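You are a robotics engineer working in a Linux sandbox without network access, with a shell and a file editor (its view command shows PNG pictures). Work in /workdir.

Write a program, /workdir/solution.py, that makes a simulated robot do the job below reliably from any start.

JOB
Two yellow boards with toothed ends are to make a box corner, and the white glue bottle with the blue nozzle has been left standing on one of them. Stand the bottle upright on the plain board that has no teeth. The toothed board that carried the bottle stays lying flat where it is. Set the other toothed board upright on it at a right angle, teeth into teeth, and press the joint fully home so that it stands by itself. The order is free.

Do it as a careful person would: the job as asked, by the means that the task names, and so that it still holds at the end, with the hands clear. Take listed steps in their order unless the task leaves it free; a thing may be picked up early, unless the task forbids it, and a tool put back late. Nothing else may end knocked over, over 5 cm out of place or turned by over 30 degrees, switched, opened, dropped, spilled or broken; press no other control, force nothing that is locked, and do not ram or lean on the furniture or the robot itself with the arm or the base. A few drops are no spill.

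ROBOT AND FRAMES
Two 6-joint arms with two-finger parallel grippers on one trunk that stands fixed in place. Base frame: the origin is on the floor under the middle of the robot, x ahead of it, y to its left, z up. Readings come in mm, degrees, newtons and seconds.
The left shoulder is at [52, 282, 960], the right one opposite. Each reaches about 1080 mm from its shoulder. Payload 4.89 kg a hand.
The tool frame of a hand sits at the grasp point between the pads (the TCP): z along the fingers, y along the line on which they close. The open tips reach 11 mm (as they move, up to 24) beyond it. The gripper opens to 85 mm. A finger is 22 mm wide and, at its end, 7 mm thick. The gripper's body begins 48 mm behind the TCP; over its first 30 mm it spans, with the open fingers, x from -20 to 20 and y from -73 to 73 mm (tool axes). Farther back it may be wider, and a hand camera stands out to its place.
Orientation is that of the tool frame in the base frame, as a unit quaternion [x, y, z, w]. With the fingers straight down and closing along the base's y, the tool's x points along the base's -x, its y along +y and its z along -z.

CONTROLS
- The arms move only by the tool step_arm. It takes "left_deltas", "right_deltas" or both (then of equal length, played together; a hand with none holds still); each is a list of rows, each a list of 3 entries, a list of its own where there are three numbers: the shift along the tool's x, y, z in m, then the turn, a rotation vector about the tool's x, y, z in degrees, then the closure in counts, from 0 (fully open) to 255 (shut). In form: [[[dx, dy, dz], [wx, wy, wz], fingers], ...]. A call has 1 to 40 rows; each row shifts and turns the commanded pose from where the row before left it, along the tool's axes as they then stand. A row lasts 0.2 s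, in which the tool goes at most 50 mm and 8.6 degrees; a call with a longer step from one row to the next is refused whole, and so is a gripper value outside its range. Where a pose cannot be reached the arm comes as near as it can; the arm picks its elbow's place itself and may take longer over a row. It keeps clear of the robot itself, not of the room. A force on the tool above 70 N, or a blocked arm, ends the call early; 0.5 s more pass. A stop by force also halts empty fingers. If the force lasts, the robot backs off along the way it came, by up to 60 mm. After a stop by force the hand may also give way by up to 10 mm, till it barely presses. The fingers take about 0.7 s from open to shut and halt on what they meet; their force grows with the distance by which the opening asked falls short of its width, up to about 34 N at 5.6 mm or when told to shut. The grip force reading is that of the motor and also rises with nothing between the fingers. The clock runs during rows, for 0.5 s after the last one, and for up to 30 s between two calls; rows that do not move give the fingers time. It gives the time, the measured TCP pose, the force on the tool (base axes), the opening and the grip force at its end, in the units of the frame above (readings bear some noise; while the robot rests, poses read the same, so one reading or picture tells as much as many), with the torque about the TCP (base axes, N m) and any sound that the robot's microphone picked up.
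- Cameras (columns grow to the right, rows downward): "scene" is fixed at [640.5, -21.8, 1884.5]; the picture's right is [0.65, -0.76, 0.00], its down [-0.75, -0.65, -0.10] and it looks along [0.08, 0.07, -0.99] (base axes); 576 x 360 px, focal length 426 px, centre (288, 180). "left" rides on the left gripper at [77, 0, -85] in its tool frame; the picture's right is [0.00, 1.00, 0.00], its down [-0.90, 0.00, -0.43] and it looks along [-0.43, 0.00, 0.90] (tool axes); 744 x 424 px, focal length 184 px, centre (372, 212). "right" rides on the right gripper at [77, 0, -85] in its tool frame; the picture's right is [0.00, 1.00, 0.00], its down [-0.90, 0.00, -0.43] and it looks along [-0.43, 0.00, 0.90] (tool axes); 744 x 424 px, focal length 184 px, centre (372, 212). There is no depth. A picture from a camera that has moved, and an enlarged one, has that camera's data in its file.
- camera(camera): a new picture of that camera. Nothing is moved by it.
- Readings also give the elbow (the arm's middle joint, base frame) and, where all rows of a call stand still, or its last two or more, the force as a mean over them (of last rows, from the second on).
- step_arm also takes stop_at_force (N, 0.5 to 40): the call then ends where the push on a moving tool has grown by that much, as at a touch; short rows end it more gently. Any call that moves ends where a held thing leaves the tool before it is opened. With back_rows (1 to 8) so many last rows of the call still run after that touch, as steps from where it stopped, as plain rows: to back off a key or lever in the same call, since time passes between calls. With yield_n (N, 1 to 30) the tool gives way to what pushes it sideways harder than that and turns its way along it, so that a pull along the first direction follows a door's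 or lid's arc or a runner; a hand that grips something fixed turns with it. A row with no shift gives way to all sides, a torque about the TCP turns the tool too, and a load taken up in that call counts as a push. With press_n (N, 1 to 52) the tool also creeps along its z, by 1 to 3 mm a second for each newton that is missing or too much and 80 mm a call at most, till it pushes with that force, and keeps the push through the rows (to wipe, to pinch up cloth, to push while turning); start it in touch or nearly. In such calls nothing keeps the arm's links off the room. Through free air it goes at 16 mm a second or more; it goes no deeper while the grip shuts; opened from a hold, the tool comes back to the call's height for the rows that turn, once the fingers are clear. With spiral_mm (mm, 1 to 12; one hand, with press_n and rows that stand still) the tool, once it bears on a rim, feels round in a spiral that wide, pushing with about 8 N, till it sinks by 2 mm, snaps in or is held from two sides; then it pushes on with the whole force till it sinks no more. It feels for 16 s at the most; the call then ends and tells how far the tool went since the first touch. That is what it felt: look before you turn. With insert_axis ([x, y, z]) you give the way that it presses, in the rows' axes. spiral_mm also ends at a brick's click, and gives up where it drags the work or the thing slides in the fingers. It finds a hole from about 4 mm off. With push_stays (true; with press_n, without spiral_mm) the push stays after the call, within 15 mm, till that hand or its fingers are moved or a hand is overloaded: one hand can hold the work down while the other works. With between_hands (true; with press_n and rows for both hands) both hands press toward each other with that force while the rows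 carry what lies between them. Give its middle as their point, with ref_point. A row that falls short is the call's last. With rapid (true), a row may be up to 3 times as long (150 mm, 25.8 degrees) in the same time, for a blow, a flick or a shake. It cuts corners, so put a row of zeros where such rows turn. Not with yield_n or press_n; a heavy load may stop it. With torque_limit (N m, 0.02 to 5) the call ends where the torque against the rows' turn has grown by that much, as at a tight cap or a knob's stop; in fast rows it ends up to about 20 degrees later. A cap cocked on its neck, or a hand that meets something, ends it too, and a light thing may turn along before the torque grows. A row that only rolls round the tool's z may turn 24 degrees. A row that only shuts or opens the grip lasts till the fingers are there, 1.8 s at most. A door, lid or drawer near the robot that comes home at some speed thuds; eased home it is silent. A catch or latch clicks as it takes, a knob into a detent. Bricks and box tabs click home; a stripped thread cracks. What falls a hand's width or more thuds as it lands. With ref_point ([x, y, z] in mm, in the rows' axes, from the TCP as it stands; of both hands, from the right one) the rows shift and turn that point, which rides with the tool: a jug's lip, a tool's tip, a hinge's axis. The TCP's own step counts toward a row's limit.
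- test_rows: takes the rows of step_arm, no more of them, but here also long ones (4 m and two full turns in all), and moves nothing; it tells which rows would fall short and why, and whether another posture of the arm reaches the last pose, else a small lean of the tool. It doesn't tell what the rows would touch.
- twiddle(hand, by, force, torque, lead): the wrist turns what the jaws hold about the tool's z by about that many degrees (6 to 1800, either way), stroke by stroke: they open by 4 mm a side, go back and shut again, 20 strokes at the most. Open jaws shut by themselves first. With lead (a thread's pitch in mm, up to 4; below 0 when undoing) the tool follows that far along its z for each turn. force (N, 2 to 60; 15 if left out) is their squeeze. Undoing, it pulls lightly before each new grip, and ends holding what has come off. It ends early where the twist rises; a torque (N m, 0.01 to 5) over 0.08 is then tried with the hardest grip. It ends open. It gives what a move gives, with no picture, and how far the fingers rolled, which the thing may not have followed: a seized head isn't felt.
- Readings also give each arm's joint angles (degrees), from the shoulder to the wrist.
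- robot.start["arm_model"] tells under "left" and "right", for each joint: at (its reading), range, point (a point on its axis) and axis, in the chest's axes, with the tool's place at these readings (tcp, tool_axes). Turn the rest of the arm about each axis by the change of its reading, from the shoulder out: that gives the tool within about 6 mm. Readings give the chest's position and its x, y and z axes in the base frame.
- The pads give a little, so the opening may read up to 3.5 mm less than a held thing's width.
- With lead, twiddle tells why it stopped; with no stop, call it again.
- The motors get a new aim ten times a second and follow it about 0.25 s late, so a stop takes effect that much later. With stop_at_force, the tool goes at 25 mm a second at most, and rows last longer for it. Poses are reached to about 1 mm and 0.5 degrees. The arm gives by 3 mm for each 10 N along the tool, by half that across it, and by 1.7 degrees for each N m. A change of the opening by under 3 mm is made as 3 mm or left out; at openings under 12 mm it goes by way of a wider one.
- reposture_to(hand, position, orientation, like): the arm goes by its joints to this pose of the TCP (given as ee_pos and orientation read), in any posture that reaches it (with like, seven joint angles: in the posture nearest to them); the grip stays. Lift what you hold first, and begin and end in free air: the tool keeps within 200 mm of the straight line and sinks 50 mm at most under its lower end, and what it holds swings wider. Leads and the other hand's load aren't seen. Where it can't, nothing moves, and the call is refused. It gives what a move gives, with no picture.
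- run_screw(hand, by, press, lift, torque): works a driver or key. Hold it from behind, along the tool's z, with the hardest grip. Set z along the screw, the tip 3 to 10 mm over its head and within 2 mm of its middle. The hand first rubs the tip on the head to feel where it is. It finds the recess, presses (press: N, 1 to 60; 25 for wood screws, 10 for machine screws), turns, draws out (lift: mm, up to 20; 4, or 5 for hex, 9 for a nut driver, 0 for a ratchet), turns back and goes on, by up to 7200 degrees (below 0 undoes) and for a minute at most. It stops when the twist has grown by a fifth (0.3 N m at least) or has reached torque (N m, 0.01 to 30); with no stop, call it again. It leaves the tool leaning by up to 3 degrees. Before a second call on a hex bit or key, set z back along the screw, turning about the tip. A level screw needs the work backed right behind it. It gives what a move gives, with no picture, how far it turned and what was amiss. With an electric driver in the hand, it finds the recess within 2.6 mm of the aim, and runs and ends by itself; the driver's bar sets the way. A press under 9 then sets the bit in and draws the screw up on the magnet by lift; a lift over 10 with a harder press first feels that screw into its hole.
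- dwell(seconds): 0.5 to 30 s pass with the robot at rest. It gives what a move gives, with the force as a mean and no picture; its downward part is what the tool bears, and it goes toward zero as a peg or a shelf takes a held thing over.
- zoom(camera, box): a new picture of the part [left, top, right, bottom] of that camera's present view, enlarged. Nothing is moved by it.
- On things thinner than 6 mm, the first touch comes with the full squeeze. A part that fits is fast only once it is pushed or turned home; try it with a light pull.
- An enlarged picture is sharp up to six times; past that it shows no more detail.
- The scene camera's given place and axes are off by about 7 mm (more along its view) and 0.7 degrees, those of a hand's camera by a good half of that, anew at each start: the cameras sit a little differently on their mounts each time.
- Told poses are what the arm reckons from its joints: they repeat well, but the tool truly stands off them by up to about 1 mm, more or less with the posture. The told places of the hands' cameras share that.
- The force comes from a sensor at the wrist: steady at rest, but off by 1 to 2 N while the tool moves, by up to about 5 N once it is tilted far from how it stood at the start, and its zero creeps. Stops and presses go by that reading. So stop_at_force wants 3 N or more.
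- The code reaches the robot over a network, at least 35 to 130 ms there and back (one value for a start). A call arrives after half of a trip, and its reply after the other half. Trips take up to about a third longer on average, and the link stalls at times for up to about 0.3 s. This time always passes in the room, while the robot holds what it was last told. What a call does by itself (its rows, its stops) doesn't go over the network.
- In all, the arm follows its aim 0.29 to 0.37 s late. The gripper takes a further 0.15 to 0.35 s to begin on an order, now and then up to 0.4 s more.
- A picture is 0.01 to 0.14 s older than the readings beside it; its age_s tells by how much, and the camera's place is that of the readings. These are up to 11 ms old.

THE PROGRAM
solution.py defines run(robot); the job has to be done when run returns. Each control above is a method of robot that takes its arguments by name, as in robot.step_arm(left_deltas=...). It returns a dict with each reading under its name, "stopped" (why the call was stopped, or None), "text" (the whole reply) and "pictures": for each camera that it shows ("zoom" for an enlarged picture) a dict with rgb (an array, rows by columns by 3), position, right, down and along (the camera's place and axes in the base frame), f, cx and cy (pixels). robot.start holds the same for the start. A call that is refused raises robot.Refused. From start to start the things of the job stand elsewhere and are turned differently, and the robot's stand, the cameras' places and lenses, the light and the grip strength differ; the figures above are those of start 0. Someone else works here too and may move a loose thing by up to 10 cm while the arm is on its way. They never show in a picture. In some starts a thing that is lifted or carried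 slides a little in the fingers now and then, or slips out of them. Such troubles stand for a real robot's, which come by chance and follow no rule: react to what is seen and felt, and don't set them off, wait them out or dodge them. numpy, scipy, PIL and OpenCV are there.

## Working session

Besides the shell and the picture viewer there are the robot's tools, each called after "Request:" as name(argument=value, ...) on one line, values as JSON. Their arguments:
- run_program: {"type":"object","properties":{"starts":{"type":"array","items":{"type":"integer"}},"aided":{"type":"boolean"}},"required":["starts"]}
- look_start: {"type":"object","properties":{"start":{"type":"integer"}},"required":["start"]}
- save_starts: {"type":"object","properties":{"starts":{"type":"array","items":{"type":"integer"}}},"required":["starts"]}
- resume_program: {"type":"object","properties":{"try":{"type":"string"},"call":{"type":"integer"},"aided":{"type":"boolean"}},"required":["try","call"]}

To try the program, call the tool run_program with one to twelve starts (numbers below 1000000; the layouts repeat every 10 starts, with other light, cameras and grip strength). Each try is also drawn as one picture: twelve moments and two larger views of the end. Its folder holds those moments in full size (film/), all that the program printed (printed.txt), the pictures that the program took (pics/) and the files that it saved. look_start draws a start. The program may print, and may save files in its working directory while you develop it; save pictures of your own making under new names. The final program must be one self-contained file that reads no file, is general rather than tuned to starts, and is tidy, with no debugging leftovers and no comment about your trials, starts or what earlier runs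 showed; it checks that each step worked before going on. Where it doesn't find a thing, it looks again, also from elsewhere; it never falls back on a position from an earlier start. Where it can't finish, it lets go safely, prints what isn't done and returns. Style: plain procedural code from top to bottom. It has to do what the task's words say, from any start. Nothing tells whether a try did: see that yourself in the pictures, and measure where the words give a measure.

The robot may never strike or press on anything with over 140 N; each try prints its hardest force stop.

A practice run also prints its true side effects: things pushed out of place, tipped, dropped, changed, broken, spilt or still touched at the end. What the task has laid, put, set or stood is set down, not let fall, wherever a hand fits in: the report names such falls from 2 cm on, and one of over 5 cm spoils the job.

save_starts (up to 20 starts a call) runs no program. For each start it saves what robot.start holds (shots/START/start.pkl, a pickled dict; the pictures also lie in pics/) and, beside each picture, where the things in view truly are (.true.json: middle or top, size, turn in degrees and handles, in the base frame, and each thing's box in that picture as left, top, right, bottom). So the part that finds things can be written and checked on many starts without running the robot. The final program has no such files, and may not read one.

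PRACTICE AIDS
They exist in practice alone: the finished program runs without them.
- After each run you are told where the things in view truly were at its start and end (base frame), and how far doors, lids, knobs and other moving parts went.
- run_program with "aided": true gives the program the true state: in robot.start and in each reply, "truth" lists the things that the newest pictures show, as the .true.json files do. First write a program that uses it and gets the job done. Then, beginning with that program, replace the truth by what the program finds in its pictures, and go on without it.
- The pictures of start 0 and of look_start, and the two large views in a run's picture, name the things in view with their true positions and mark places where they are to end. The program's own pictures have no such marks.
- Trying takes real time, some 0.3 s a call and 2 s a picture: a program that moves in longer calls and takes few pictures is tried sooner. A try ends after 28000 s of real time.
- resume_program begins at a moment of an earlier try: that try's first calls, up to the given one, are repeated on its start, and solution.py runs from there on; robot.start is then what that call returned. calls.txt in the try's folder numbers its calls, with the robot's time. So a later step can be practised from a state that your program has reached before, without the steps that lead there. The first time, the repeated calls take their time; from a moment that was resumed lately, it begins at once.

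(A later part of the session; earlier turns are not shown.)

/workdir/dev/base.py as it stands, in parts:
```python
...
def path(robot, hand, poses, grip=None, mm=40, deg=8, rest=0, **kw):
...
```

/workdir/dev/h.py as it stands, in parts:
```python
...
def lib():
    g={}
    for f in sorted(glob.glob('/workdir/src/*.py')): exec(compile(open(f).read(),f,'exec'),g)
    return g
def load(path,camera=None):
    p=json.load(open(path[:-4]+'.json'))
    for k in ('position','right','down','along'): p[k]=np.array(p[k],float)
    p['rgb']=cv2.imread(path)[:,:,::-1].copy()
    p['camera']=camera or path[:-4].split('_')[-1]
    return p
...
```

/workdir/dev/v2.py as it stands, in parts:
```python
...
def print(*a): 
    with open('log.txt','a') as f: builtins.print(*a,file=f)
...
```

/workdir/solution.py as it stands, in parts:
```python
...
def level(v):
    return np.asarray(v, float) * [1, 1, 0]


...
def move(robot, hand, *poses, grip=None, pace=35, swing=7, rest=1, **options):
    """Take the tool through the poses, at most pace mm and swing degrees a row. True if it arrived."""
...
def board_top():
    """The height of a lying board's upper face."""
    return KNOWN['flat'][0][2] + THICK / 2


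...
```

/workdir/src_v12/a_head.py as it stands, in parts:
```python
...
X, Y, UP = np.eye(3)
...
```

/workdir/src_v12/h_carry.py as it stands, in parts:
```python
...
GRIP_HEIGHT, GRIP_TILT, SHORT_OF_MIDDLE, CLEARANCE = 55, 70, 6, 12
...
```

View /workdir/m.png

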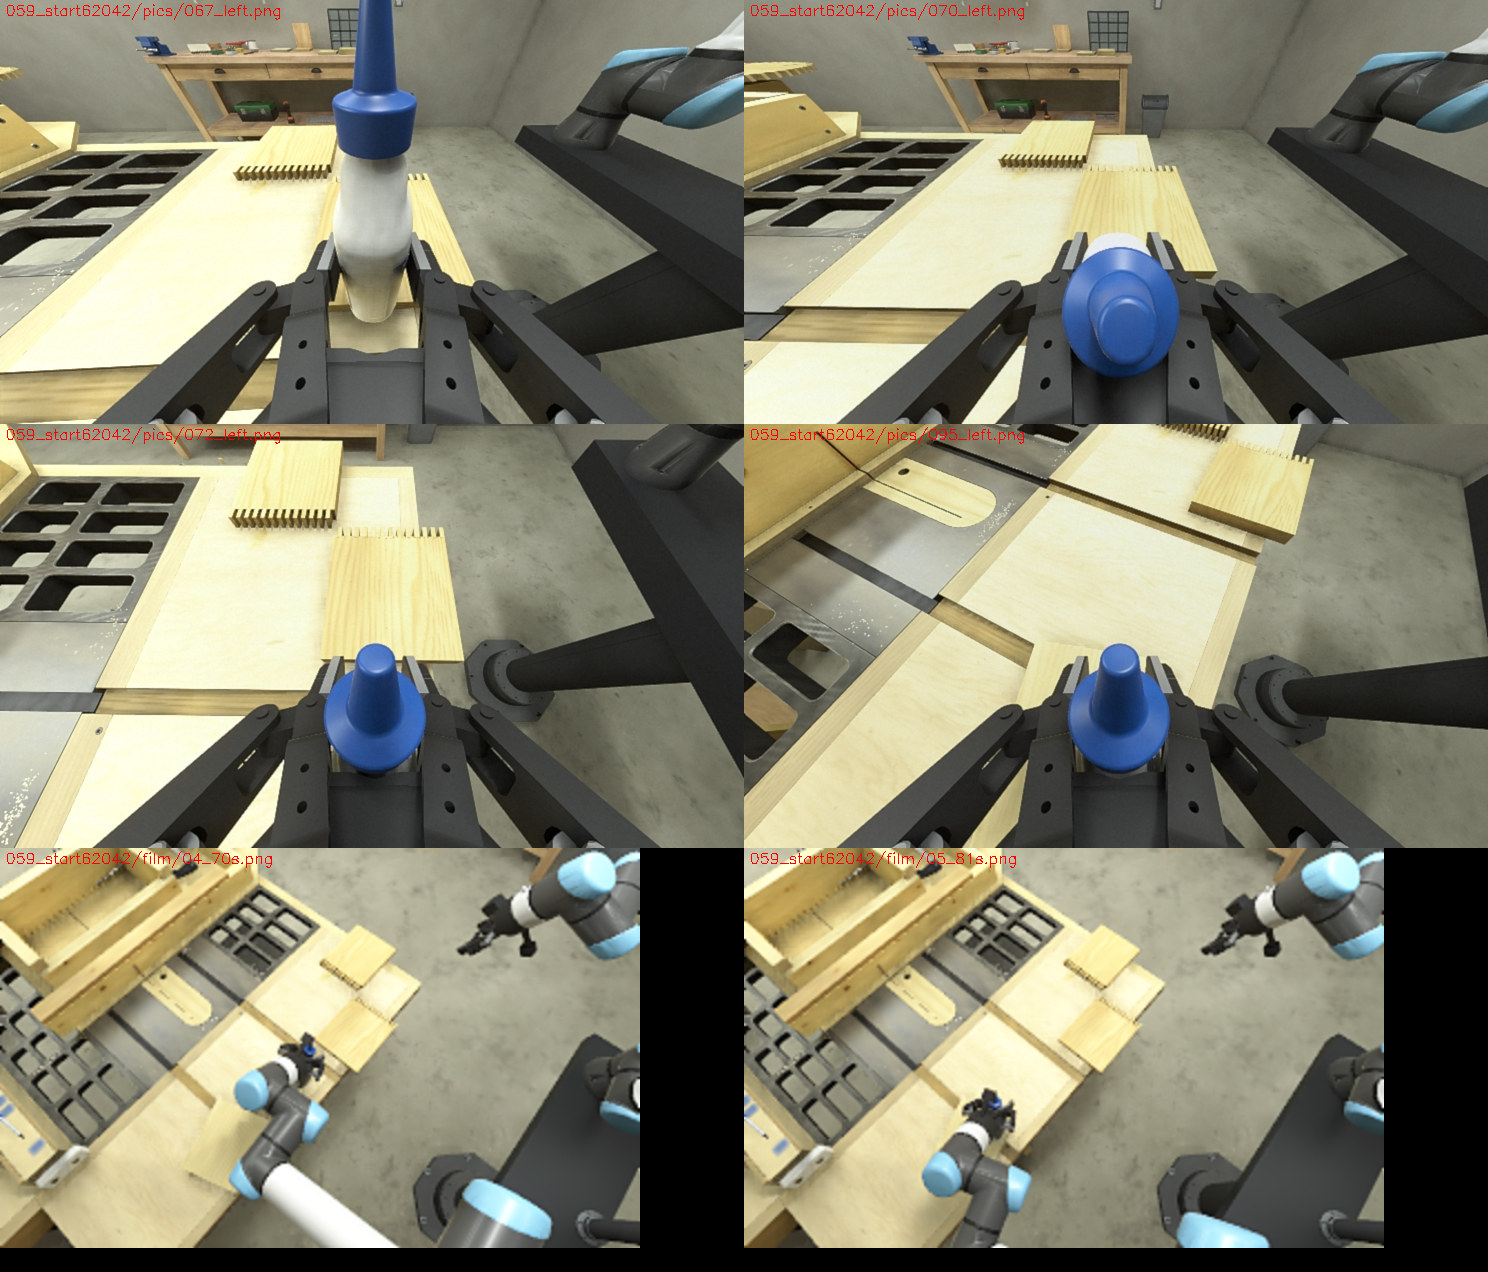

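```bash
cd /workdir && cat > dev/t_held2.py <<'E'
import sys; sys.path.insert(0,'dev')
from h import *
g=lib(); UP=g['UP']
L=np.array([[0,1,0],[-0.9,0,-0.43],[-0.43,0,0.9]]).T; L=L/np.linalg.norm(L,axis=0)
gr=np.array([6,0,-55,0.])
def held(pic,doubt,starts):
    R=np.column_stack([pic['right'],pic['down'],pic['along']])@L.T; p=pic['position']-R@[77,0,-85]
    def pose_of(n):
        A=g['turn'](n[3]*R[:,1])@g['frame'](UP,R[:,2]); return p+A@n[:3],A
    fits=[g['fit_blue']([(pic,o)],pose_of,gr+[1,0,-10,0],doubt,starts) for o in g['blue_patches'](pic) if np.linalg.norm(g['cap_by_size'](pic,o)-(p+73*UP))<90]
    v,m=min(fits,key=lambda f:f[1],default=(gr*0,9)); return '%s %.2f'%(np.round(v).astype(int),m)
old=[gr]+[gr+[0,0,-30,l] for l in (-30,0,20,40)]
new=old+[gr+[-30,0,-35,-20]]
if __name__=='__main__':
    fs=['runs/059_start62042/pics/%s_left.png'%n for n in '065 067 070 072 074 077 079 081 084 086 088 091 093 095'.split()]
    for f in fs:
        pic=load(f)
        print(f[-12:-9],'| old',held(pic,[7,5,20,25],old),'| +start',held(pic,[7,5,20,25],new),'| loose',held(pic,[14,5,20,25],new),'| looser',held(pic,[25,5,25,30],new))
E
python3 dev/t_held2.py
```

```text
065 | old [ 16  -1 -64   0] 0.16 | +start [ 16  -1 -64   0] 0.16 | loose [ 18  -1 -64   1] 0.16 | looser [ 18  -1 -64   1] 0.16
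067 | old [ 15  -1 -64  -1] 0.16 | +start [ 15  -1 -64  -1] 0.16 | loose [ 18  -1 -64   0] 0.16 | looser [ 18  -1 -64   1] 0.16
070 | old [-12  -1 -82  25] 0.08 | +start [-12  -1 -82  25] 0.08 | loose [-12  -1 -82  25] 0.08 | looser [-12  -1 -82  25] 0.08
072 | old [ -3  -1 -87   6] 0.20 | +start [-27  -1 -94 -19] 0.11 | loose [-27  -1 -94 -19] 0.11 | looser [-27  -1 -94 -19] 0.11
074 | old [-27  -1 -94 -19] 0.13 | +start [-27  -1 -94 -19] 0.13 | loose [-27  -1 -94 -19] 0.13 | looser [-27  -1 -94 -19] 0.13
077 | old [ -3  -1 -87   6] 0.19 | +start [-27  -1 -94 -19] 0.10 | loose [-27  -1 -94 -19] 0.10 | looser [-27  -1 -94 -19] 0.11
079 | old [ -3  -1 -87   6] 0.18 | +start [-27  -1 -94 -19] 0.11 | loose [-27  -1 -94 -19] 0.11 | looser [-27  -1 -94 -19] 0.11
081 | old [ -3  -1 -87   5] 0.17 | +start [-27  -1 -94 -19] 0.10 | loose [-27  -1 -94 -19] 0.10 | looser [-27  -1 -94 -20] 0.10
084 | old [-27  -1 -94 -19] 0.09 | +start [-27  -1 -94 -19] 0.09 | loose [-27  -1 -94 -19] 0.09 | looser [-27  -1 -94 -19] 0.09
086 | old [ -3  -1 -87   6] 0.17 | +start [-27  -1 -94 -19] 0.11 | loose [-27  -1 -94 -19] 0.11 | looser [-27  -1 -94 -19] 0.11
088 | old [-27  -1 -94 -19] 0.11 | +start [-27  -1 -94 -19] 0.11 | loose [-27  -1 -94 -19] 0.10 | looser [-27  -1 -94 -19] 0.10
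091 | old [ -3  -1 -87   6] 0.17 | +start [-27  -1 -94 -19] 0.09 | loose [-27  -1 -94 -19] 0.09 | looser [-27  -1 -94 -19] 0.09
093 | old [ -3  -1 -87   6] 0.18 | +start [-27  -1 -94 -19] 0.10 | loose [-27  -1 -94 -19] 0.10 | looser [-27  -1 -94 -19] 0.10
095 | old [ -3  -1 -87   6] 0.16 | +start [-27  -1 -94 -19] 0.08 | loose [-27  -1 -94 -19] 0.08 | looser [-27  -1 -94 -19] 0.08
```

```bash
cd /workdir && md5sum solution.py final_v12.py && diff -rq src src_v12; wc -l solution.py; ls runs | tail -5; cat src/h_carry.py
```

```text
be4e04b2fcb8f0c0633197f301a0e061  solution.py
be4e04b2fcb8f0c0633197f301a0e061  final_v12.py
1352 solution.py
059_start62047
059_start62048
059_start62049
059_start62050
059_start62051


# ---------------------------------------------------------------- moving the bottle

LEFT_SHOULDER = np.array([52, 282, 960.0])
GRIP_HEIGHT, GRIP_TILT, SHORT_OF_MIDDLE, CLEARANCE = 55, 70, 6, 12
FALLEN_GRIP = 72


def handy_azimuth(point):
    """Where the left hand best points when it lies low near this point."""
    return azimuth_of(point - LEFT_SHOULDER) - 72


def bottle_grip(foot, azimuth, back=0):
    """The tool's pose around the bottle's body, or so far back from it."""
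    R = leaning(azimuth, GRIP_TILT, 1)
    return foot + GRIP_HEIGHT * UP - SHORT_OF_MIDDLE * heading(azimuth) - back * R[:, 2], R


def side_to_take(views, foot):
    """The handiest azimuth from which the fingers close squarely on the bottle."""
    long_side = bottle_azimuth([pic for pic, _ in views], foot)
    return long_side + 90 * round((handy_azimuth(foot) - long_side) / 90)


def set_down(robot, hand, reach=48):
    """If the fingers are shut on something, lower it until it touches down."""
    if NOW['grip'][hand] == SHUT and opening(hand) > 10:
        nudge(robot, hand, -reach * UP, pace=3, stop_at_force=4)


def take_bottle(robot, foot, first):
    """Measure the bottle from a second side, come in on it step by step and grip it. True if it is held."""
    azimuth = side_to_take([first], foot)
    move(robot, 'left', (foot - 120 * heading(azimuth) + 290 * UP, leaning(azimuth, 30, 1)), grip=OPEN)
    sight(robot, 'left', 'flat')
    foot, second = see_bottle(robot)
    if foot is None:
        return False
    views = [(corrected(pic), outline) for pic, outline in (first, second)]
    foot, misfit = fit_standing(views, foot, [30, 30, 30])
    note('two views', foot, float(misfit))  #dev
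    if misfit > 1:
        return False
    azimuth, on_bench = side_to_take(views, foot), foot[2] < board_top() - THICK / 2
    far, R = bottle_grip(foot, azimuth, 170)
    move(robot, 'left', (far + 130 * UP, R), (far + 30 * UP, R))
    sight(robot, 'left', 'flat')
    foot = level(foot) + (board_top() - THICK * on_bench) * UP
    for back, leeway in ((None, 30), (75, 20), (0, 9)):
        if back is not None and not move(robot, 'left', bottle_grip(foot, azimuth, back), pace=20):
            return False
        seen = see_bottle_near(robot, foot)
        if seen is None or np.linalg.norm(seen - foot) > leeway:
            return False
        foot = seen
    fingers(robot, 'left', SHUT)
    return 30 < opening('left') < 75


def swivel(robot, p, azimuth, tilt):
    """Take the left hand, fingers down, to a place and turn its camera to an azimuth the way its wrist allows."""
    outward = azimuth_of(p - LEFT_SHOULDER)
    first, last = (np.clip((a - outward) % 360, 10, 350) for a in (azimuth_of(tool('left')[1][:, 0]), azimuth))
    return move(robot, 'left', *[(p, leaning(outward + a, tilt, 1)) for a in np.linspace(first, last, 4)])


def hover_over(robot, fallen, along, tilt):
    """Bring the open left hand over the fallen bottle, so far along it from its foot. True if it arrived."""
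    foot, axes = fallen
    return swivel(robot, level(foot + along * axes[:, 2]) + (board_top() + 100) * UP, azimuth_of(axes[:, 2]), tilt)


def take_fallen(robot, fallen):
    """Grip the fallen bottle from above, turn it handily and tip it upright. True if it is held."""
    for tilt in (GRIP_TILT - 90, -5):  # the steeper hand reaches farther
        if hover_over(robot, fallen, FALLEN_GRIP + 30, tilt):
            break
    fallen = see_fallen(robot, 'left')
    if fallen is None or not hover_over(robot, fallen, FALLEN_GRIP, tilt):
        return False
    nudge(robot, 'left', -112 * UP, pace=4, stop_at_force=4)
    nudge(robot, 'left', 7 * UP)
    fingers(robot, 'left', SHUT)
    if not 30 < opening('left') < 75:
        return False
    low = level(tool('left')[0]) + (board_top() + 20) * UP
    azimuth, angles = handy_azimuth(low), np.arange(0, 91, 10)
    heights = 46 * np.cos(np.radians(angles)) + FALLEN_GRIP * np.sin(np.radians(angles))
    poses = [(low + height * UP, leaning(azimuth, tilt + angle, 1)) for angle, height in zip(angles, heights)]
    return swivel(robot, poses[0][0], azimuth, tilt) and move(robot, 'left', *poses, swing=5)


def see_bottle_held(robot):
    """The foot of the bottle in the left hand and the angle by which it leans between the pads, or None twice."""
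    p, R = tool('left')

    def pose_of(numbers):
        axes = turn(numbers[3] * R[:, 1]) @ frame(UP, R[:, 2])
        return p + axes @ numbers[:3], axes

    gripped = np.array([SHORT_OF_MIDDLE, 0, -GRIP_HEIGHT, 0])
    starts = [gripped] + [gripped + [0, 0, -30, lean] for lean in (-30, 0, 20, 40)]
    fits = [fit_blue([view], pose_of, gripped + [1, 0, -10, 0], [7, 5, 20, 25], starts)
            for view in close_views(robot, p - (GRIP_HEIGHT + 20) * UP)]
    numbers, misfit = min(fits, key=lambda fit: fit[1], default=(None, np.inf))
    note('held', numbers, float(misfit))  #dev
    return (pose_of(numbers)[0], numbers[3]) if misfit < 1 else (None, None)


def carry_bottle(robot, plain):
    """Carry the gripped bottle low and upright to the plain board's middle.

    Once it has slid in the fingers it only goes as far as a board on which it can be taken anew,
    unless it has come down on the bench.
    """
    flat, checked = middle(KNOWN['flat']), False
    for _ in range(40):
        foot, lean = see_bottle_held(robot)
        if foot is None or opening('left') < 12:
            return
        p, R = tool('left')
        azimuth, tilt = azimuth_of(R[:, 2]), np.degrees(np.arccos(-R[2, 2]))
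        slid = np.linalg.norm(bottle_grip(foot, azimuth)[0] - p) > 18 or abs(tilt - GRIP_TILT) > 6
        righting = min(-lean, 85 - tilt)
        way, rise = level(plain[0] - foot), board_top() + CLEARANCE - foot[2]
        distance = np.linalg.norm(way)
        if abs(righting) > 10:
            Q = turn(righting * R[:, 1])
            raised = level(p) + (board_top() + CLEARANCE + (Q @ (p - foot))[2]) * UP
            move(robot, 'left', (raised, R), (raised, Q @ R), pace=12, swing=5)
        elif slid and (max(inside(flat, foot), inside(plain, foot)) > 22 or foot[2] < board_top() - 14):
            return
        elif distance < 10:
            seen = None if checked else see_plain(robot, ['right'], plain)
            if seen is None or np.linalg.norm(seen[0] - plain[0]) < 25:
                return
            plain, checked = seen, True
        elif rise > 4:
            nudge(robot, 'left', rise * UP, pace=12)
        elif slid and inside(flat, foot) > -15:
            nudge(robot, 'left', 40 * unit(level(flat[0] - foot)), pace=12)
        else:
            part = 1 / np.ceil(distance / 35)
            Q = turn(part * np.clip(handy_azimuth(plain[0]) - azimuth, -distance / 4, distance / 4) * UP)
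            move(robot, 'left', (foot + part * way + Q @ (p - foot) + rise * UP, Q @ R), pace=12)


def leave_bottle(robot):
    """Set the bottle down, open the left hand and draw it back and up."""
    set_down(robot, 'left', tool('left')[0][2] - board_top() - 20)
    fingers(robot, 'left', OPEN)
    p, R = tool('left')
    if p[2] < board_top() + 250:
        back = p - 110 * R[:, 2]
        move(robot, 'left', (back, R), (level(back) + (board_top() + 330) * UP, R), pace=30)


def move_bottle(robot, plain):
    """See to it that the bottle stands about the plain board's middle. Gives that board's pose, or None."""
    blind = 0
    for _ in range(12):
        move(robot, 'left', OUTLOOKS['left'][blind % 3])
        plain = see_plain(robot, ['left', 'scene'], plain)
        foot, view = see_bottle(robot)
        note('survey', None if plain is None else plain[0], foot)  #dev
        fallen = (see_fallen(robot, 'scene') or see_fallen(robot, 'left')) if foot is None else None
        if plain is None or (foot is None and fallen is None):
            blind += 1
        elif not fallen and np.linalg.norm(level(foot - plain[0])) < 32:
            return plain
        else:
            if take_fallen(robot, fallen) if fallen else take_bottle(robot, foot, view):
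                carry_bottle(robot, plain)
            leave_bottle(robot)
    return None
```

```bash
cd /workdir && python3 - <<'EOF'
p='src/h_carry.py'
s=open(p).read()
old="""    starts = [gripped] + [gripped + [0, 0, -30, lean] for lean in (-30, 0, 20, 40)]
"""
new="""    starts = [gripped, gripped + [-30, 0, -35, -20]] + [gripped + [0, 0, -30, lean] for lean in (-30, 0, 20, 40)]
"""
assert old in s
s=s.replace(old,new)
old="""            raised = level(p) + (board_top() + CLEARANCE + (Q @ (p - foot))[2]) * UP
            move(robot, 'left', (raised, R), (raised, Q @ R), pace=12, swing=5)
"""
new="""            lift = board_top() + CLEARANCE + (Q @ (p - foot))[2] - p[2]
            move(robot, 'left', (p + lift * UP, R if lift > 4 else Q @ R), pace=12, swing=5)
"""
assert old in s
s=s.replace(old,new)
open(p,'w').write(s)
EOF
cat dev/f6.py; cat dev/build.py; python3 dev/build.py; md5sum solution.py; awk 'length>120' solution.py | head
```

```text
_count = {}
def _first(name):
    _count[name] = _count.get(name, 0) + 1
    return _count[name]
_carry = carry_bottle
CASES = [(40, 80, 0), (30, 95, 10), (84, 70, 6), (55, 72, 6), (45, 88, -6)]
def carry_bottle(robot, plain):
    if _first('carry') == 1:
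        tilt, h, short = CASES[int(abs(robot.start['left_ee_pos'][0]) * 10) % len(CASES)]
        foot, lean = see_bottle_held(robot)
        az = azimuth_of(tool('left')[1][:, 2])
        fingers(robot, 'left', OPEN)
        move(robot, 'left', (foot + h * UP - short * heading(az), leaning(az, tilt, 1)), pace=8, swing=5, stop_at_force=4)
        fingers(robot, 'left', SHUT)
        nudge(robot, 'left', 10 * UP)
        move(robot, 'left', (tool('left')[0], leaning(az, 70, 1)), swing=5)
        note('FAULT lean', 70 - tilt, h, short)
    return _carry(robot, plain)
def join_boards(robot):
    return True
_run = run
def run(robot):
    _count.clear()
    _run(robot)
import glob, sys, re
final = 'final' in sys.argv
text = ''.join(open(f).read() for f in sorted(glob.glob('/workdir/src/*.py')))
if final:
    text = ''.join(l for l in text.splitlines(True) if not l.rstrip().endswith('#dev'))
text = re.sub(r'\n+(# ------)', r'\n\n\n\1', text).rstrip() + '\n'
for extra in sys.argv[1:]:
    if extra.endswith('.py'): text += open(extra).read()
open('/workdir/solution.py', 'w').write(text)
compile(text, 'solution.py', 'exec'); print(len(text.splitlines()), 'lines')
1374 lines
f4ce7673c5b2ecf880c6169138f6d029  solution.py
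        print('%6.1f' % NOW['time_s'], *[np.round(w, 2).tolist() if isinstance(w, (np.ndarray, float)) else w for w in words], file=log)  #dev
    note('move', hand, reached, 'off', reached - p, turn_of(axes @ R.T), 'F', NOW[hand + '_ft_force'], 'w', opening(hand), (NOW['stopped'] or '')[:110])  #dev
    note('sight', hand, name, share, other[1], pose[0], 'est', KNOWN[name][0], azimuth_of(KNOWN[name][1][:, 1]), pose[1][2, 2], 'mount', KNOWN[hand])  #dev
        note('search', wide['camera'], name, float(score), position, share, pose[0], azimuth_of(pose[1][:, 1]), pose[1][2, 2])  #dev
    note('fallen', camera, *([pose[0], pose[1][:, 2]] if pose else []), sorted(round(float(fit[1]), 2) for fit in fits))  #dev
    note('upright', offset_of(guess, KNOWN['flat']), '->', offset_of(board, KNOWN['flat']), turn_of(board[1] @ mated(KNOWN['flat'], OVER)[1].T), share, 'depth', float(grip_depth(board)))  #dev
```

```bash
cd /workdir && python3 dev/build.py dev/f6.py && cat dev/scan2.py | head -60
```

```text
1399 lines
import sys,glob,re,numpy as np
num=lambda l:[float(x) for x in re.findall(r'-?\d+\.?\d*',l)]
for d in sorted(sum([glob.glob('/workdir/runs/'+a+'_*') for a in sys.argv[1:]],[]),key=lambda d:(d.split('/')[-1][:3],int(d.split('start')[1]))):
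    L=open(d+'/log.txt').read().splitlines(); A=[]
    def flag(c,t):
        if c: A.append(t)
    flag('END True True' not in L[-1],'NOT DONE')
    s=[float(l.split()[4]) for l in L if ' sight ' in l]; flag(min(s)<0.72,'sight %.2f'%min(s))
    n=sum(' search ' in l for l in L); flag(n>2,'search x%d'%n)
    n=sum(' first spot' in l for l in L); flag(n>1,'spot x%d'%n)
    n=sum(' survey ' in l for l in L); flag(n>4,'survey x%d'%n)
    n=sum(' survey ' in l and 'None' in l for l in L); flag(n,'blind x%d'%n)
    n=sum('leftview' in l for l in L); flag(n!=1,'leftview x%d'%n)
    H=[num(l) for l in L if ' held [' in l]; flag(max(abs(h[4]) for h in H)>5.5,'lean %.0f'%max(abs(h[4]) for h in H))
    flag(max(h[5] for h in H)>0.6,'heldmis %.2f'%max(h[5] for h in H)); flag(any('held None' in l or 'bottle None' in l for l in L),'lost bottle')
    flag(min(h[3] for h in H)<-104,'deep %.0f'%min(h[3] for h in H))
    B=[num(l)[-1] for l in L if ' bottle [' in l or 'two views' in l]; flag(max(B)>0.75,'bmis %.2f'%max(B))
    U=[num(l) for l in L if ' upright ' in l]
    if U:
        flag(min(u[10] for u in U)<0.74,'up %.2f'%min(u[10] for u in U))
        sl=['%.0fs z%.0f:%+.0f'%(v[0],v[3],v[6]-v[3]) for v in U[:-1] if abs(v[6]-v[3])>8]; flag(sl,str(sl))
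    J=[l for l in L if ' joint ' in l]
    if J:
        flag(len(J)>20,'joint x%d'%len(J)); m=min(float(l.split()[-1]) for l in J); flag(m<0.72,'fl %.2f'%m)
        flag(max(np.abs(num(J[-1])[1:4]))>1.5,'end %s'%num(J[-1])[1:4])
    h=[l.split(':')[1].strip() for l in L if 'heard' in l]; flag(h!=['snap'] and h!=['a snap'],str(h))
    st=[l.split()[0] for l in L if 'stopped' in l and 'as much' not in l]; flag(st,'stops %s'%st)
    if A: print(d.split('/')[-1],L[-1].split()[0],'; '.join(A))
```

Request:
run_program(starts=[20,21,22,23,24,25,26,27,28,29])

```text
start 20: the program ran to its end; ended at 101 s after 91 calls; force stops 0; side effects: none; picture: runs/060_start20/film.png
truly, at the start (base frame, mm): glue bottle middle [710.0, 30.0, 976.0], turned -90.0 degrees; uncut blank middle [760.0, 303.0, 879.0], turned 12.0 degrees; yellow pine side board middle [697.0, -10.0, 879.0], turned -90.0 degrees; yellow pine end board middle [865.0, -233.0, 879.0], turned 90.0 degrees
truly, at the end (base frame, mm): glue bottle middle [761.0, 304.0, 976.0], turned -69.0 degrees; uncut blank middle [760.0, 303.0, 879.0], turned 12.0 degrees; yellow pine side board middle [697.0, -10.0, 879.0], turned -90.0 degrees; yellow pine end board middle [865.0, -233.0, 879.0], turned 90.0 degrees

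start 21: the program ran to its end; ended at 102 s after 89 calls; force stops 0; side effects: none; picture: runs/060_start21/film.png
truly, at the start (base frame, mm): glue bottle middle [710.0, -20.0, 976.0], turned -90.0 degrees; uncut blank middle [798.0, 259.0, 879.0], turned 178.0 degrees; yellow pine side board middle [697.0, -60.0, 879.0], turned -90.0 degrees
truly, at the end (base frame, mm): glue bottle middle [797.0, 264.0, 976.0], turned -72.0 degrees; uncut blank middle [798.0, 259.0, 879.0], turned 178.0 degrees; yellow pine side board middle [697.0, -60.0, 879.0], turned -90.0 degrees; yellow pine end board middle [865.0, -283.0, 879.0], turned 90.0 degrees

start 22: the program ran to its end; ended at 108 s after 97 calls; force stops 0; side effects: none; picture: runs/060_start22/film.png
truly, at the start (base frame, mm): glue bottle middle [760.0, 30.0, 976.0], turned -90.0 degrees; uncut blank middle [809.0, 482.0, 879.0], turned -72.0 degrees; yellow pine side board middle [747.0, -10.0, 879.0], turned -90.0 degrees
truly, at the end (base frame, mm): glue bottle middle [810.0, 482.0, 976.0], turned -58.0 degrees; uncut blank middle [809.0, 482.0, 879.0], turned -72.0 degrees; yellow pine side board middle [747.0, -10.0, 879.0], turned -90.0 degrees; yellow pine end board middle [915.0, -233.0, 879.0], turned 90.0 degrees

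start 23: the program ran to its end; ended at 98 s after 85 calls; force stops 0; side effects: none; picture: runs/060_start23/film.png
truly, at the start (base frame, mm): glue bottle middle [710.0, 30.0, 976.0], turned -90.0 degrees; uncut blank middle [762.0, 277.0, 879.0], turned -152.0 degrees; yellow pine side board middle [697.0, -10.0, 879.0], turned -90.0 degrees
truly, at the end (base frame, mm): glue bottle middle [761.0, 283.0, 976.0], turned -73.0 degrees; uncut blank middle [762.0, 277.0, 879.0], turned -152.0 degrees; yellow pine side board middle [697.0, -10.0, 879.0], turned -90.0 degrees; yellow pine end board middle [865.0, -233.0, 879.0], turned 90.0 degrees

start 24: the program ran to its end; ended at 102 s after 93 calls; force stops 0; side effects: none; picture: runs/060_start24/film.png
truly, at the start (base frame, mm): glue bottle middle [660.0, -20.0, 976.0], turned -90.0 degrees; uncut blank middle [744.0, 406.0, 879.0], turned -60.0 degrees; yellow pine side board middle [647.0, -60.0, 879.0], turned -90.0 degrees
truly, at the end (base frame, mm): glue bottle middle [746.0, 405.0, 976.0], turned -62.0 degrees; uncut blank middle [744.0, 406.0, 879.0], turned -60.0 degrees; yellow pine side board middle [647.0, -60.0, 879.0], turned -90.0 degrees; yellow pine end board middle [815.0, -283.0, 879.0], turned 90.0 degrees

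start 25: the program ran to its end; ended at 98 s after 89 calls; force stops 0; side effects: none; picture: runs/060_start25/film.png
truly, at the start (base frame, mm): glue bottle middle [710.0, -20.0, 976.0], turned -90.0 degrees; uncut blank middle [745.0, 256.0, 879.0], turned 89.0 degrees; yellow pine side board middle [697.0, -60.0, 879.0], turned -90.0 degrees; yellow pine end board middle [865.0, -283.0, 879.0], turned 90.0 degrees
truly, at the end (base frame, mm): glue bottle middle [743.0, 262.0, 976.0], turned -75.0 degrees; uncut blank middle [745.0, 256.0, 879.0], turned 89.0 degrees; yellow pine side board middle [697.0, -60.0, 879.0], turned -90.0 degrees; yellow pine end board middle [865.0, -283.0, 879.0], turned 90.0 degrees

start 26: the program ran to its end; ended at 99 s after 95 calls; force stops 0; side effects: none; picture: runs/060_start26/film.png
truly, at the start (base frame, mm): glue bottle middle [760.0, 80.0, 976.0], turned -90.0 degrees; uncut blank middle [863.0, 329.0, 879.0], turned 109.0 degrees; yellow pine side board middle [747.0, 40.0, 879.0], turned -90.0 degrees
truly, at the end (base frame, mm): glue bottle middle [864.0, 331.0, 976.0], turned -65.0 degrees; uncut blank middle [863.0, 329.0, 879.0], turned 109.0 degrees; yellow pine side board middle [747.0, 40.0, 879.0], turned -90.0 degrees; yellow pine end board middle [915.0, -183.0, 879.0], turned 90.0 degrees

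start 27: the program ran to its end; ended at 197 s after 163 calls; force stops 0; side effects: none; picture: runs/060_start27/film.png
truly, at the start (base frame, mm): glue bottle middle [710.0, 30.0, 976.0], turned -90.0 degrees; uncut blank middle [854.0, 377.0, 879.0], turned 51.0 degrees; yellow pine side board middle [697.0, -10.0, 879.0], turned -90.0 degrees; yellow pine end board middle [865.0, -233.0, 879.0], turned 90.0 degrees
truly, at the end (base frame, mm): glue bottle middle [855.0, 375.0, 976.0], turned -65.0 degrees; uncut blank middle [854.0, 377.0, 879.0], turned 51.0 degrees; yellow pine side board middle [697.0, -10.0, 879.0], turned -90.0 degrees; yellow pine end board middle [865.0, -233.0, 879.0], turned 90.0 degrees

start 28: the program ran to its end; ended at 99 s after 89 calls; force stops 0; side effects: none; picture: runs/060_start28/film.png
truly, at the start (base frame, mm): glue bottle middle [760.0, 80.0, 976.0], turned -90.0 degrees; uncut blank middle [822.0, 318.0, 879.0], turned 52.0 degrees; yellow pine side board middle [747.0, 40.0, 879.0], turned -90.0 degrees
truly, at the end (base frame, mm): glue bottle middle [823.0, 321.0, 976.0], turned -66.0 degrees; uncut blank middle [822.0, 318.0, 879.0], turned 52.0 degrees; yellow pine side board middle [747.0, 40.0, 879.0], turned -90.0 degrees; yellow pine end board middle [915.0, -183.0, 879.0], turned 90.0 degrees

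start 29: the program ran to its end; ended at 107 s after 91 calls; force stops 0; side effects: none; picture: runs/060_start29/film.png
truly, at the start (base frame, mm): glue bottle middle [710.0, 30.0, 976.0], turned -90.0 degrees; uncut blank middle [761.0, 308.0, 879.0], turned -148.0 degrees; yellow pine side board middle [697.0, -10.0, 879.0], turned -90.0 degrees; yellow pine end board middle [865.0, -233.0, 879.0], turned 90.0 degrees
truly, at the end (base frame, mm): glue bottle middle [762.0, 312.0, 976.0], turned -70.0 degrees; uncut blank middle [761.0, 308.0, 879.0], turned -148.0 degrees; yellow pine side board middle [697.0, -10.0, 879.0], turned -90.0 degrees; yellow pine end board middle [865.0, -233.0, 879.0], turned 90.0 degrees
```

```bash
cd /workdir && python3 dev/build.py
```

```text
1374 lines
```

Request:
run_program(starts=[62042,402,411,91532,91539,62041,62051,403])

```text
start 62042: the program ran to its end; ended at 228 s after 174 calls; force stops 0; side effects: none; picture: runs/061_start62042/film.png
truly, at the start (base frame, mm): glue bottle middle [760.0, 30.0, 976.0], turned -90.0 degrees; uncut blank middle [809.0, 482.0, 879.0], turned -72.0 degrees; yellow pine side board middle [747.0, -10.0, 879.0], turned -90.0 degrees
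truly, at the end (base frame, mm): glue bottle middle [809.0, 483.0, 976.0], turned -56.0 degrees; uncut blank middle [809.0, 482.0, 879.0], turned -72.0 degrees; yellow pine side board middle [747.0, -10.0, 879.0], turned -90.0 degrees; yellow pine end board middle [748.0, -103.0, 973.0], turned -90.0 degrees

start 402: the program ran to its end; ended at 179 s after 139 calls; force stops 0; side effects: none; picture: runs/061_start402/film.png
truly, at the start (base frame, mm): glue bottle middle [760.0, 30.0, 976.0], turned -90.0 degrees; uncut blank middle [809.0, 482.0, 879.0], turned -72.0 degrees; yellow pine side board middle [747.0, -10.0, 879.0], turned -90.0 degrees
truly, at the end (base frame, mm): glue bottle middle [813.0, 483.0, 976.0], turned -57.0 degrees; uncut blank middle [809.0, 482.0, 879.0], turned -72.0 degrees; yellow pine side board middle [748.0, -10.0, 879.0], turned -90.0 degrees; yellow pine end board middle [748.0, -103.0, 973.0], turned -90.0 degrees

start 411: the program ran to its end; ended at 158 s after 126 calls; force stops 0; side effects: none; picture: runs/061_start411/film.png
truly, at the start (base frame, mm): glue bottle middle [710.0, -20.0, 976.0], turned -90.0 degrees; uncut blank middle [798.0, 259.0, 879.0], turned 178.0 degrees; yellow pine side board middle [697.0, -60.0, 879.0], turned -90.0 degrees; yellow pine end board middle [865.0, -283.0, 879.0], turned 90.0 degrees
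truly, at the end (base frame, mm): glue bottle middle [798.0, 261.0, 976.0], turned -74.0 degrees; uncut blank middle [798.0, 259.0, 879.0], turned 178.0 degrees; yellow pine side board middle [697.0, -57.0, 879.0], turned -90.0 degrees; yellow pine end board middle [697.0, -150.0, 973.0], turned -90.0 degrees

start 91532: the program ran to its end; ended at 215 s after 159 calls; force stops 0; side effects: none; picture: runs/061_start91532/film.png
truly, at the start (base frame, mm): glue bottle middle [760.0, 30.0, 976.0], turned -90.0 degrees; uncut blank middle [809.0, 482.0, 879.0], turned -72.0 degrees; yellow pine side board middle [747.0, -10.0, 879.0], turned -90.0 degrees
truly, at the end (base frame, mm): glue bottle middle [810.0, 480.0, 976.0], turned -57.0 degrees; uncut blank middle [809.0, 482.0, 879.0], turned -72.0 degrees; yellow pine side board middle [747.0, -10.0, 879.0], turned -90.0 degrees; yellow pine end board middle [915.0, -233.0, 879.0], turned 90.0 degrees
Not done: the toothed boards are not joined.

start 91539: the program ran to its end; ended at 156 s after 123 calls; force stops 0; side effects: none; picture: runs/061_start91539/film.png
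truly, at the start (base frame, mm): glue bottle middle [710.0, 30.0, 976.0], turned -90.0 degrees; uncut blank middle [761.0, 308.0, 879.0], turned -148.0 degrees; yellow pine side board middle [697.0, -10.0, 879.0], turned -90.0 degrees
truly, at the end (base frame, mm): glue bottle middle [756.0, 313.0, 976.0], turned -70.0 degrees; uncut blank middle [761.0, 308.0, 879.0], turned -148.0 degrees; yellow pine side board middle [698.0, -10.0, 879.0], turned -90.0 degrees; yellow pine end board middle [698.0, -103.0, 973.0], turned -90.0 degrees

start 62041: the program ran to its end; ended at 153 s after 116 calls; force stops 0; side effects: none; picture: runs/061_start62041/film.png
truly, at the start (base frame, mm): glue bottle middle [710.0, -20.0, 976.0], turned -90.0 degrees; uncut blank middle [798.0, 259.0, 879.0], turned 178.0 degrees; yellow pine side board middle [697.0, -60.0, 879.0], turned -90.0 degrees
truly, at the end (base frame, mm): glue bottle middle [793.0, 267.0, 976.0], turned -74.0 degrees; uncut blank middle [798.0, 259.0, 879.0], turned 178.0 degrees; yellow pine side board middle [697.0, -60.0, 879.0], turned -90.0 degrees; yellow pine end board middle [698.0, -153.0, 973.0], turned -90.0 degrees

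start 62051: the program ran to its end; ended at 112 s after 131 calls; force stops 0; side effects: glue tipped; glue on the floor; glue was dropped, not set down; picture: runs/061_start62051/film.png
truly, at the start (base frame, mm): glue bottle middle [710.0, -20.0, 976.0], turned -90.0 degrees; uncut blank middle [798.0, 259.0, 879.0], turned 178.0 degrees; yellow pine side board middle [697.0, -60.0, 879.0], turned -90.0 degrees
truly, at the end (base frame, mm): glue bottle middle [446.0, 652.0, 21.0], turned 2.0 degrees; uncut blank middle [798.0, 259.0, 879.0], turned 178.0 degrees; yellow pine side board middle [697.0, -60.0, 879.0], turned -90.0 degrees; yellow pine end board middle [865.0, -283.0, 879.0], turned 90.0 degrees
Not done: the bottle is not seen standing on the plain board.
Not done: the toothed boards are not joined.

start 403: the program ran to its end; ended at 149 s after 119 calls; force stops 0; side effects: none; picture: runs/061_start403/film.png
truly, at the start (base frame, mm): glue bottle middle [710.0, 30.0, 976.0], turned -90.0 degrees; uncut blank middle [762.0, 277.0, 879.0], turned -152.0 degrees; yellow pine side board middle [697.0, -10.0, 879.0], turned -90.0 degrees
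truly, at the end (base frame, mm): glue bottle middle [760.0, 276.0, 976.0], turned -72.0 degrees; uncut blank middle [762.0, 277.0, 879.0], turned -152.0 degrees; yellow pine side board middle [698.0, -10.0, 879.0], turned -90.0 degrees; yellow pine end board middle [698.0, -103.0, 973.0], turned -90.0 degrees
```

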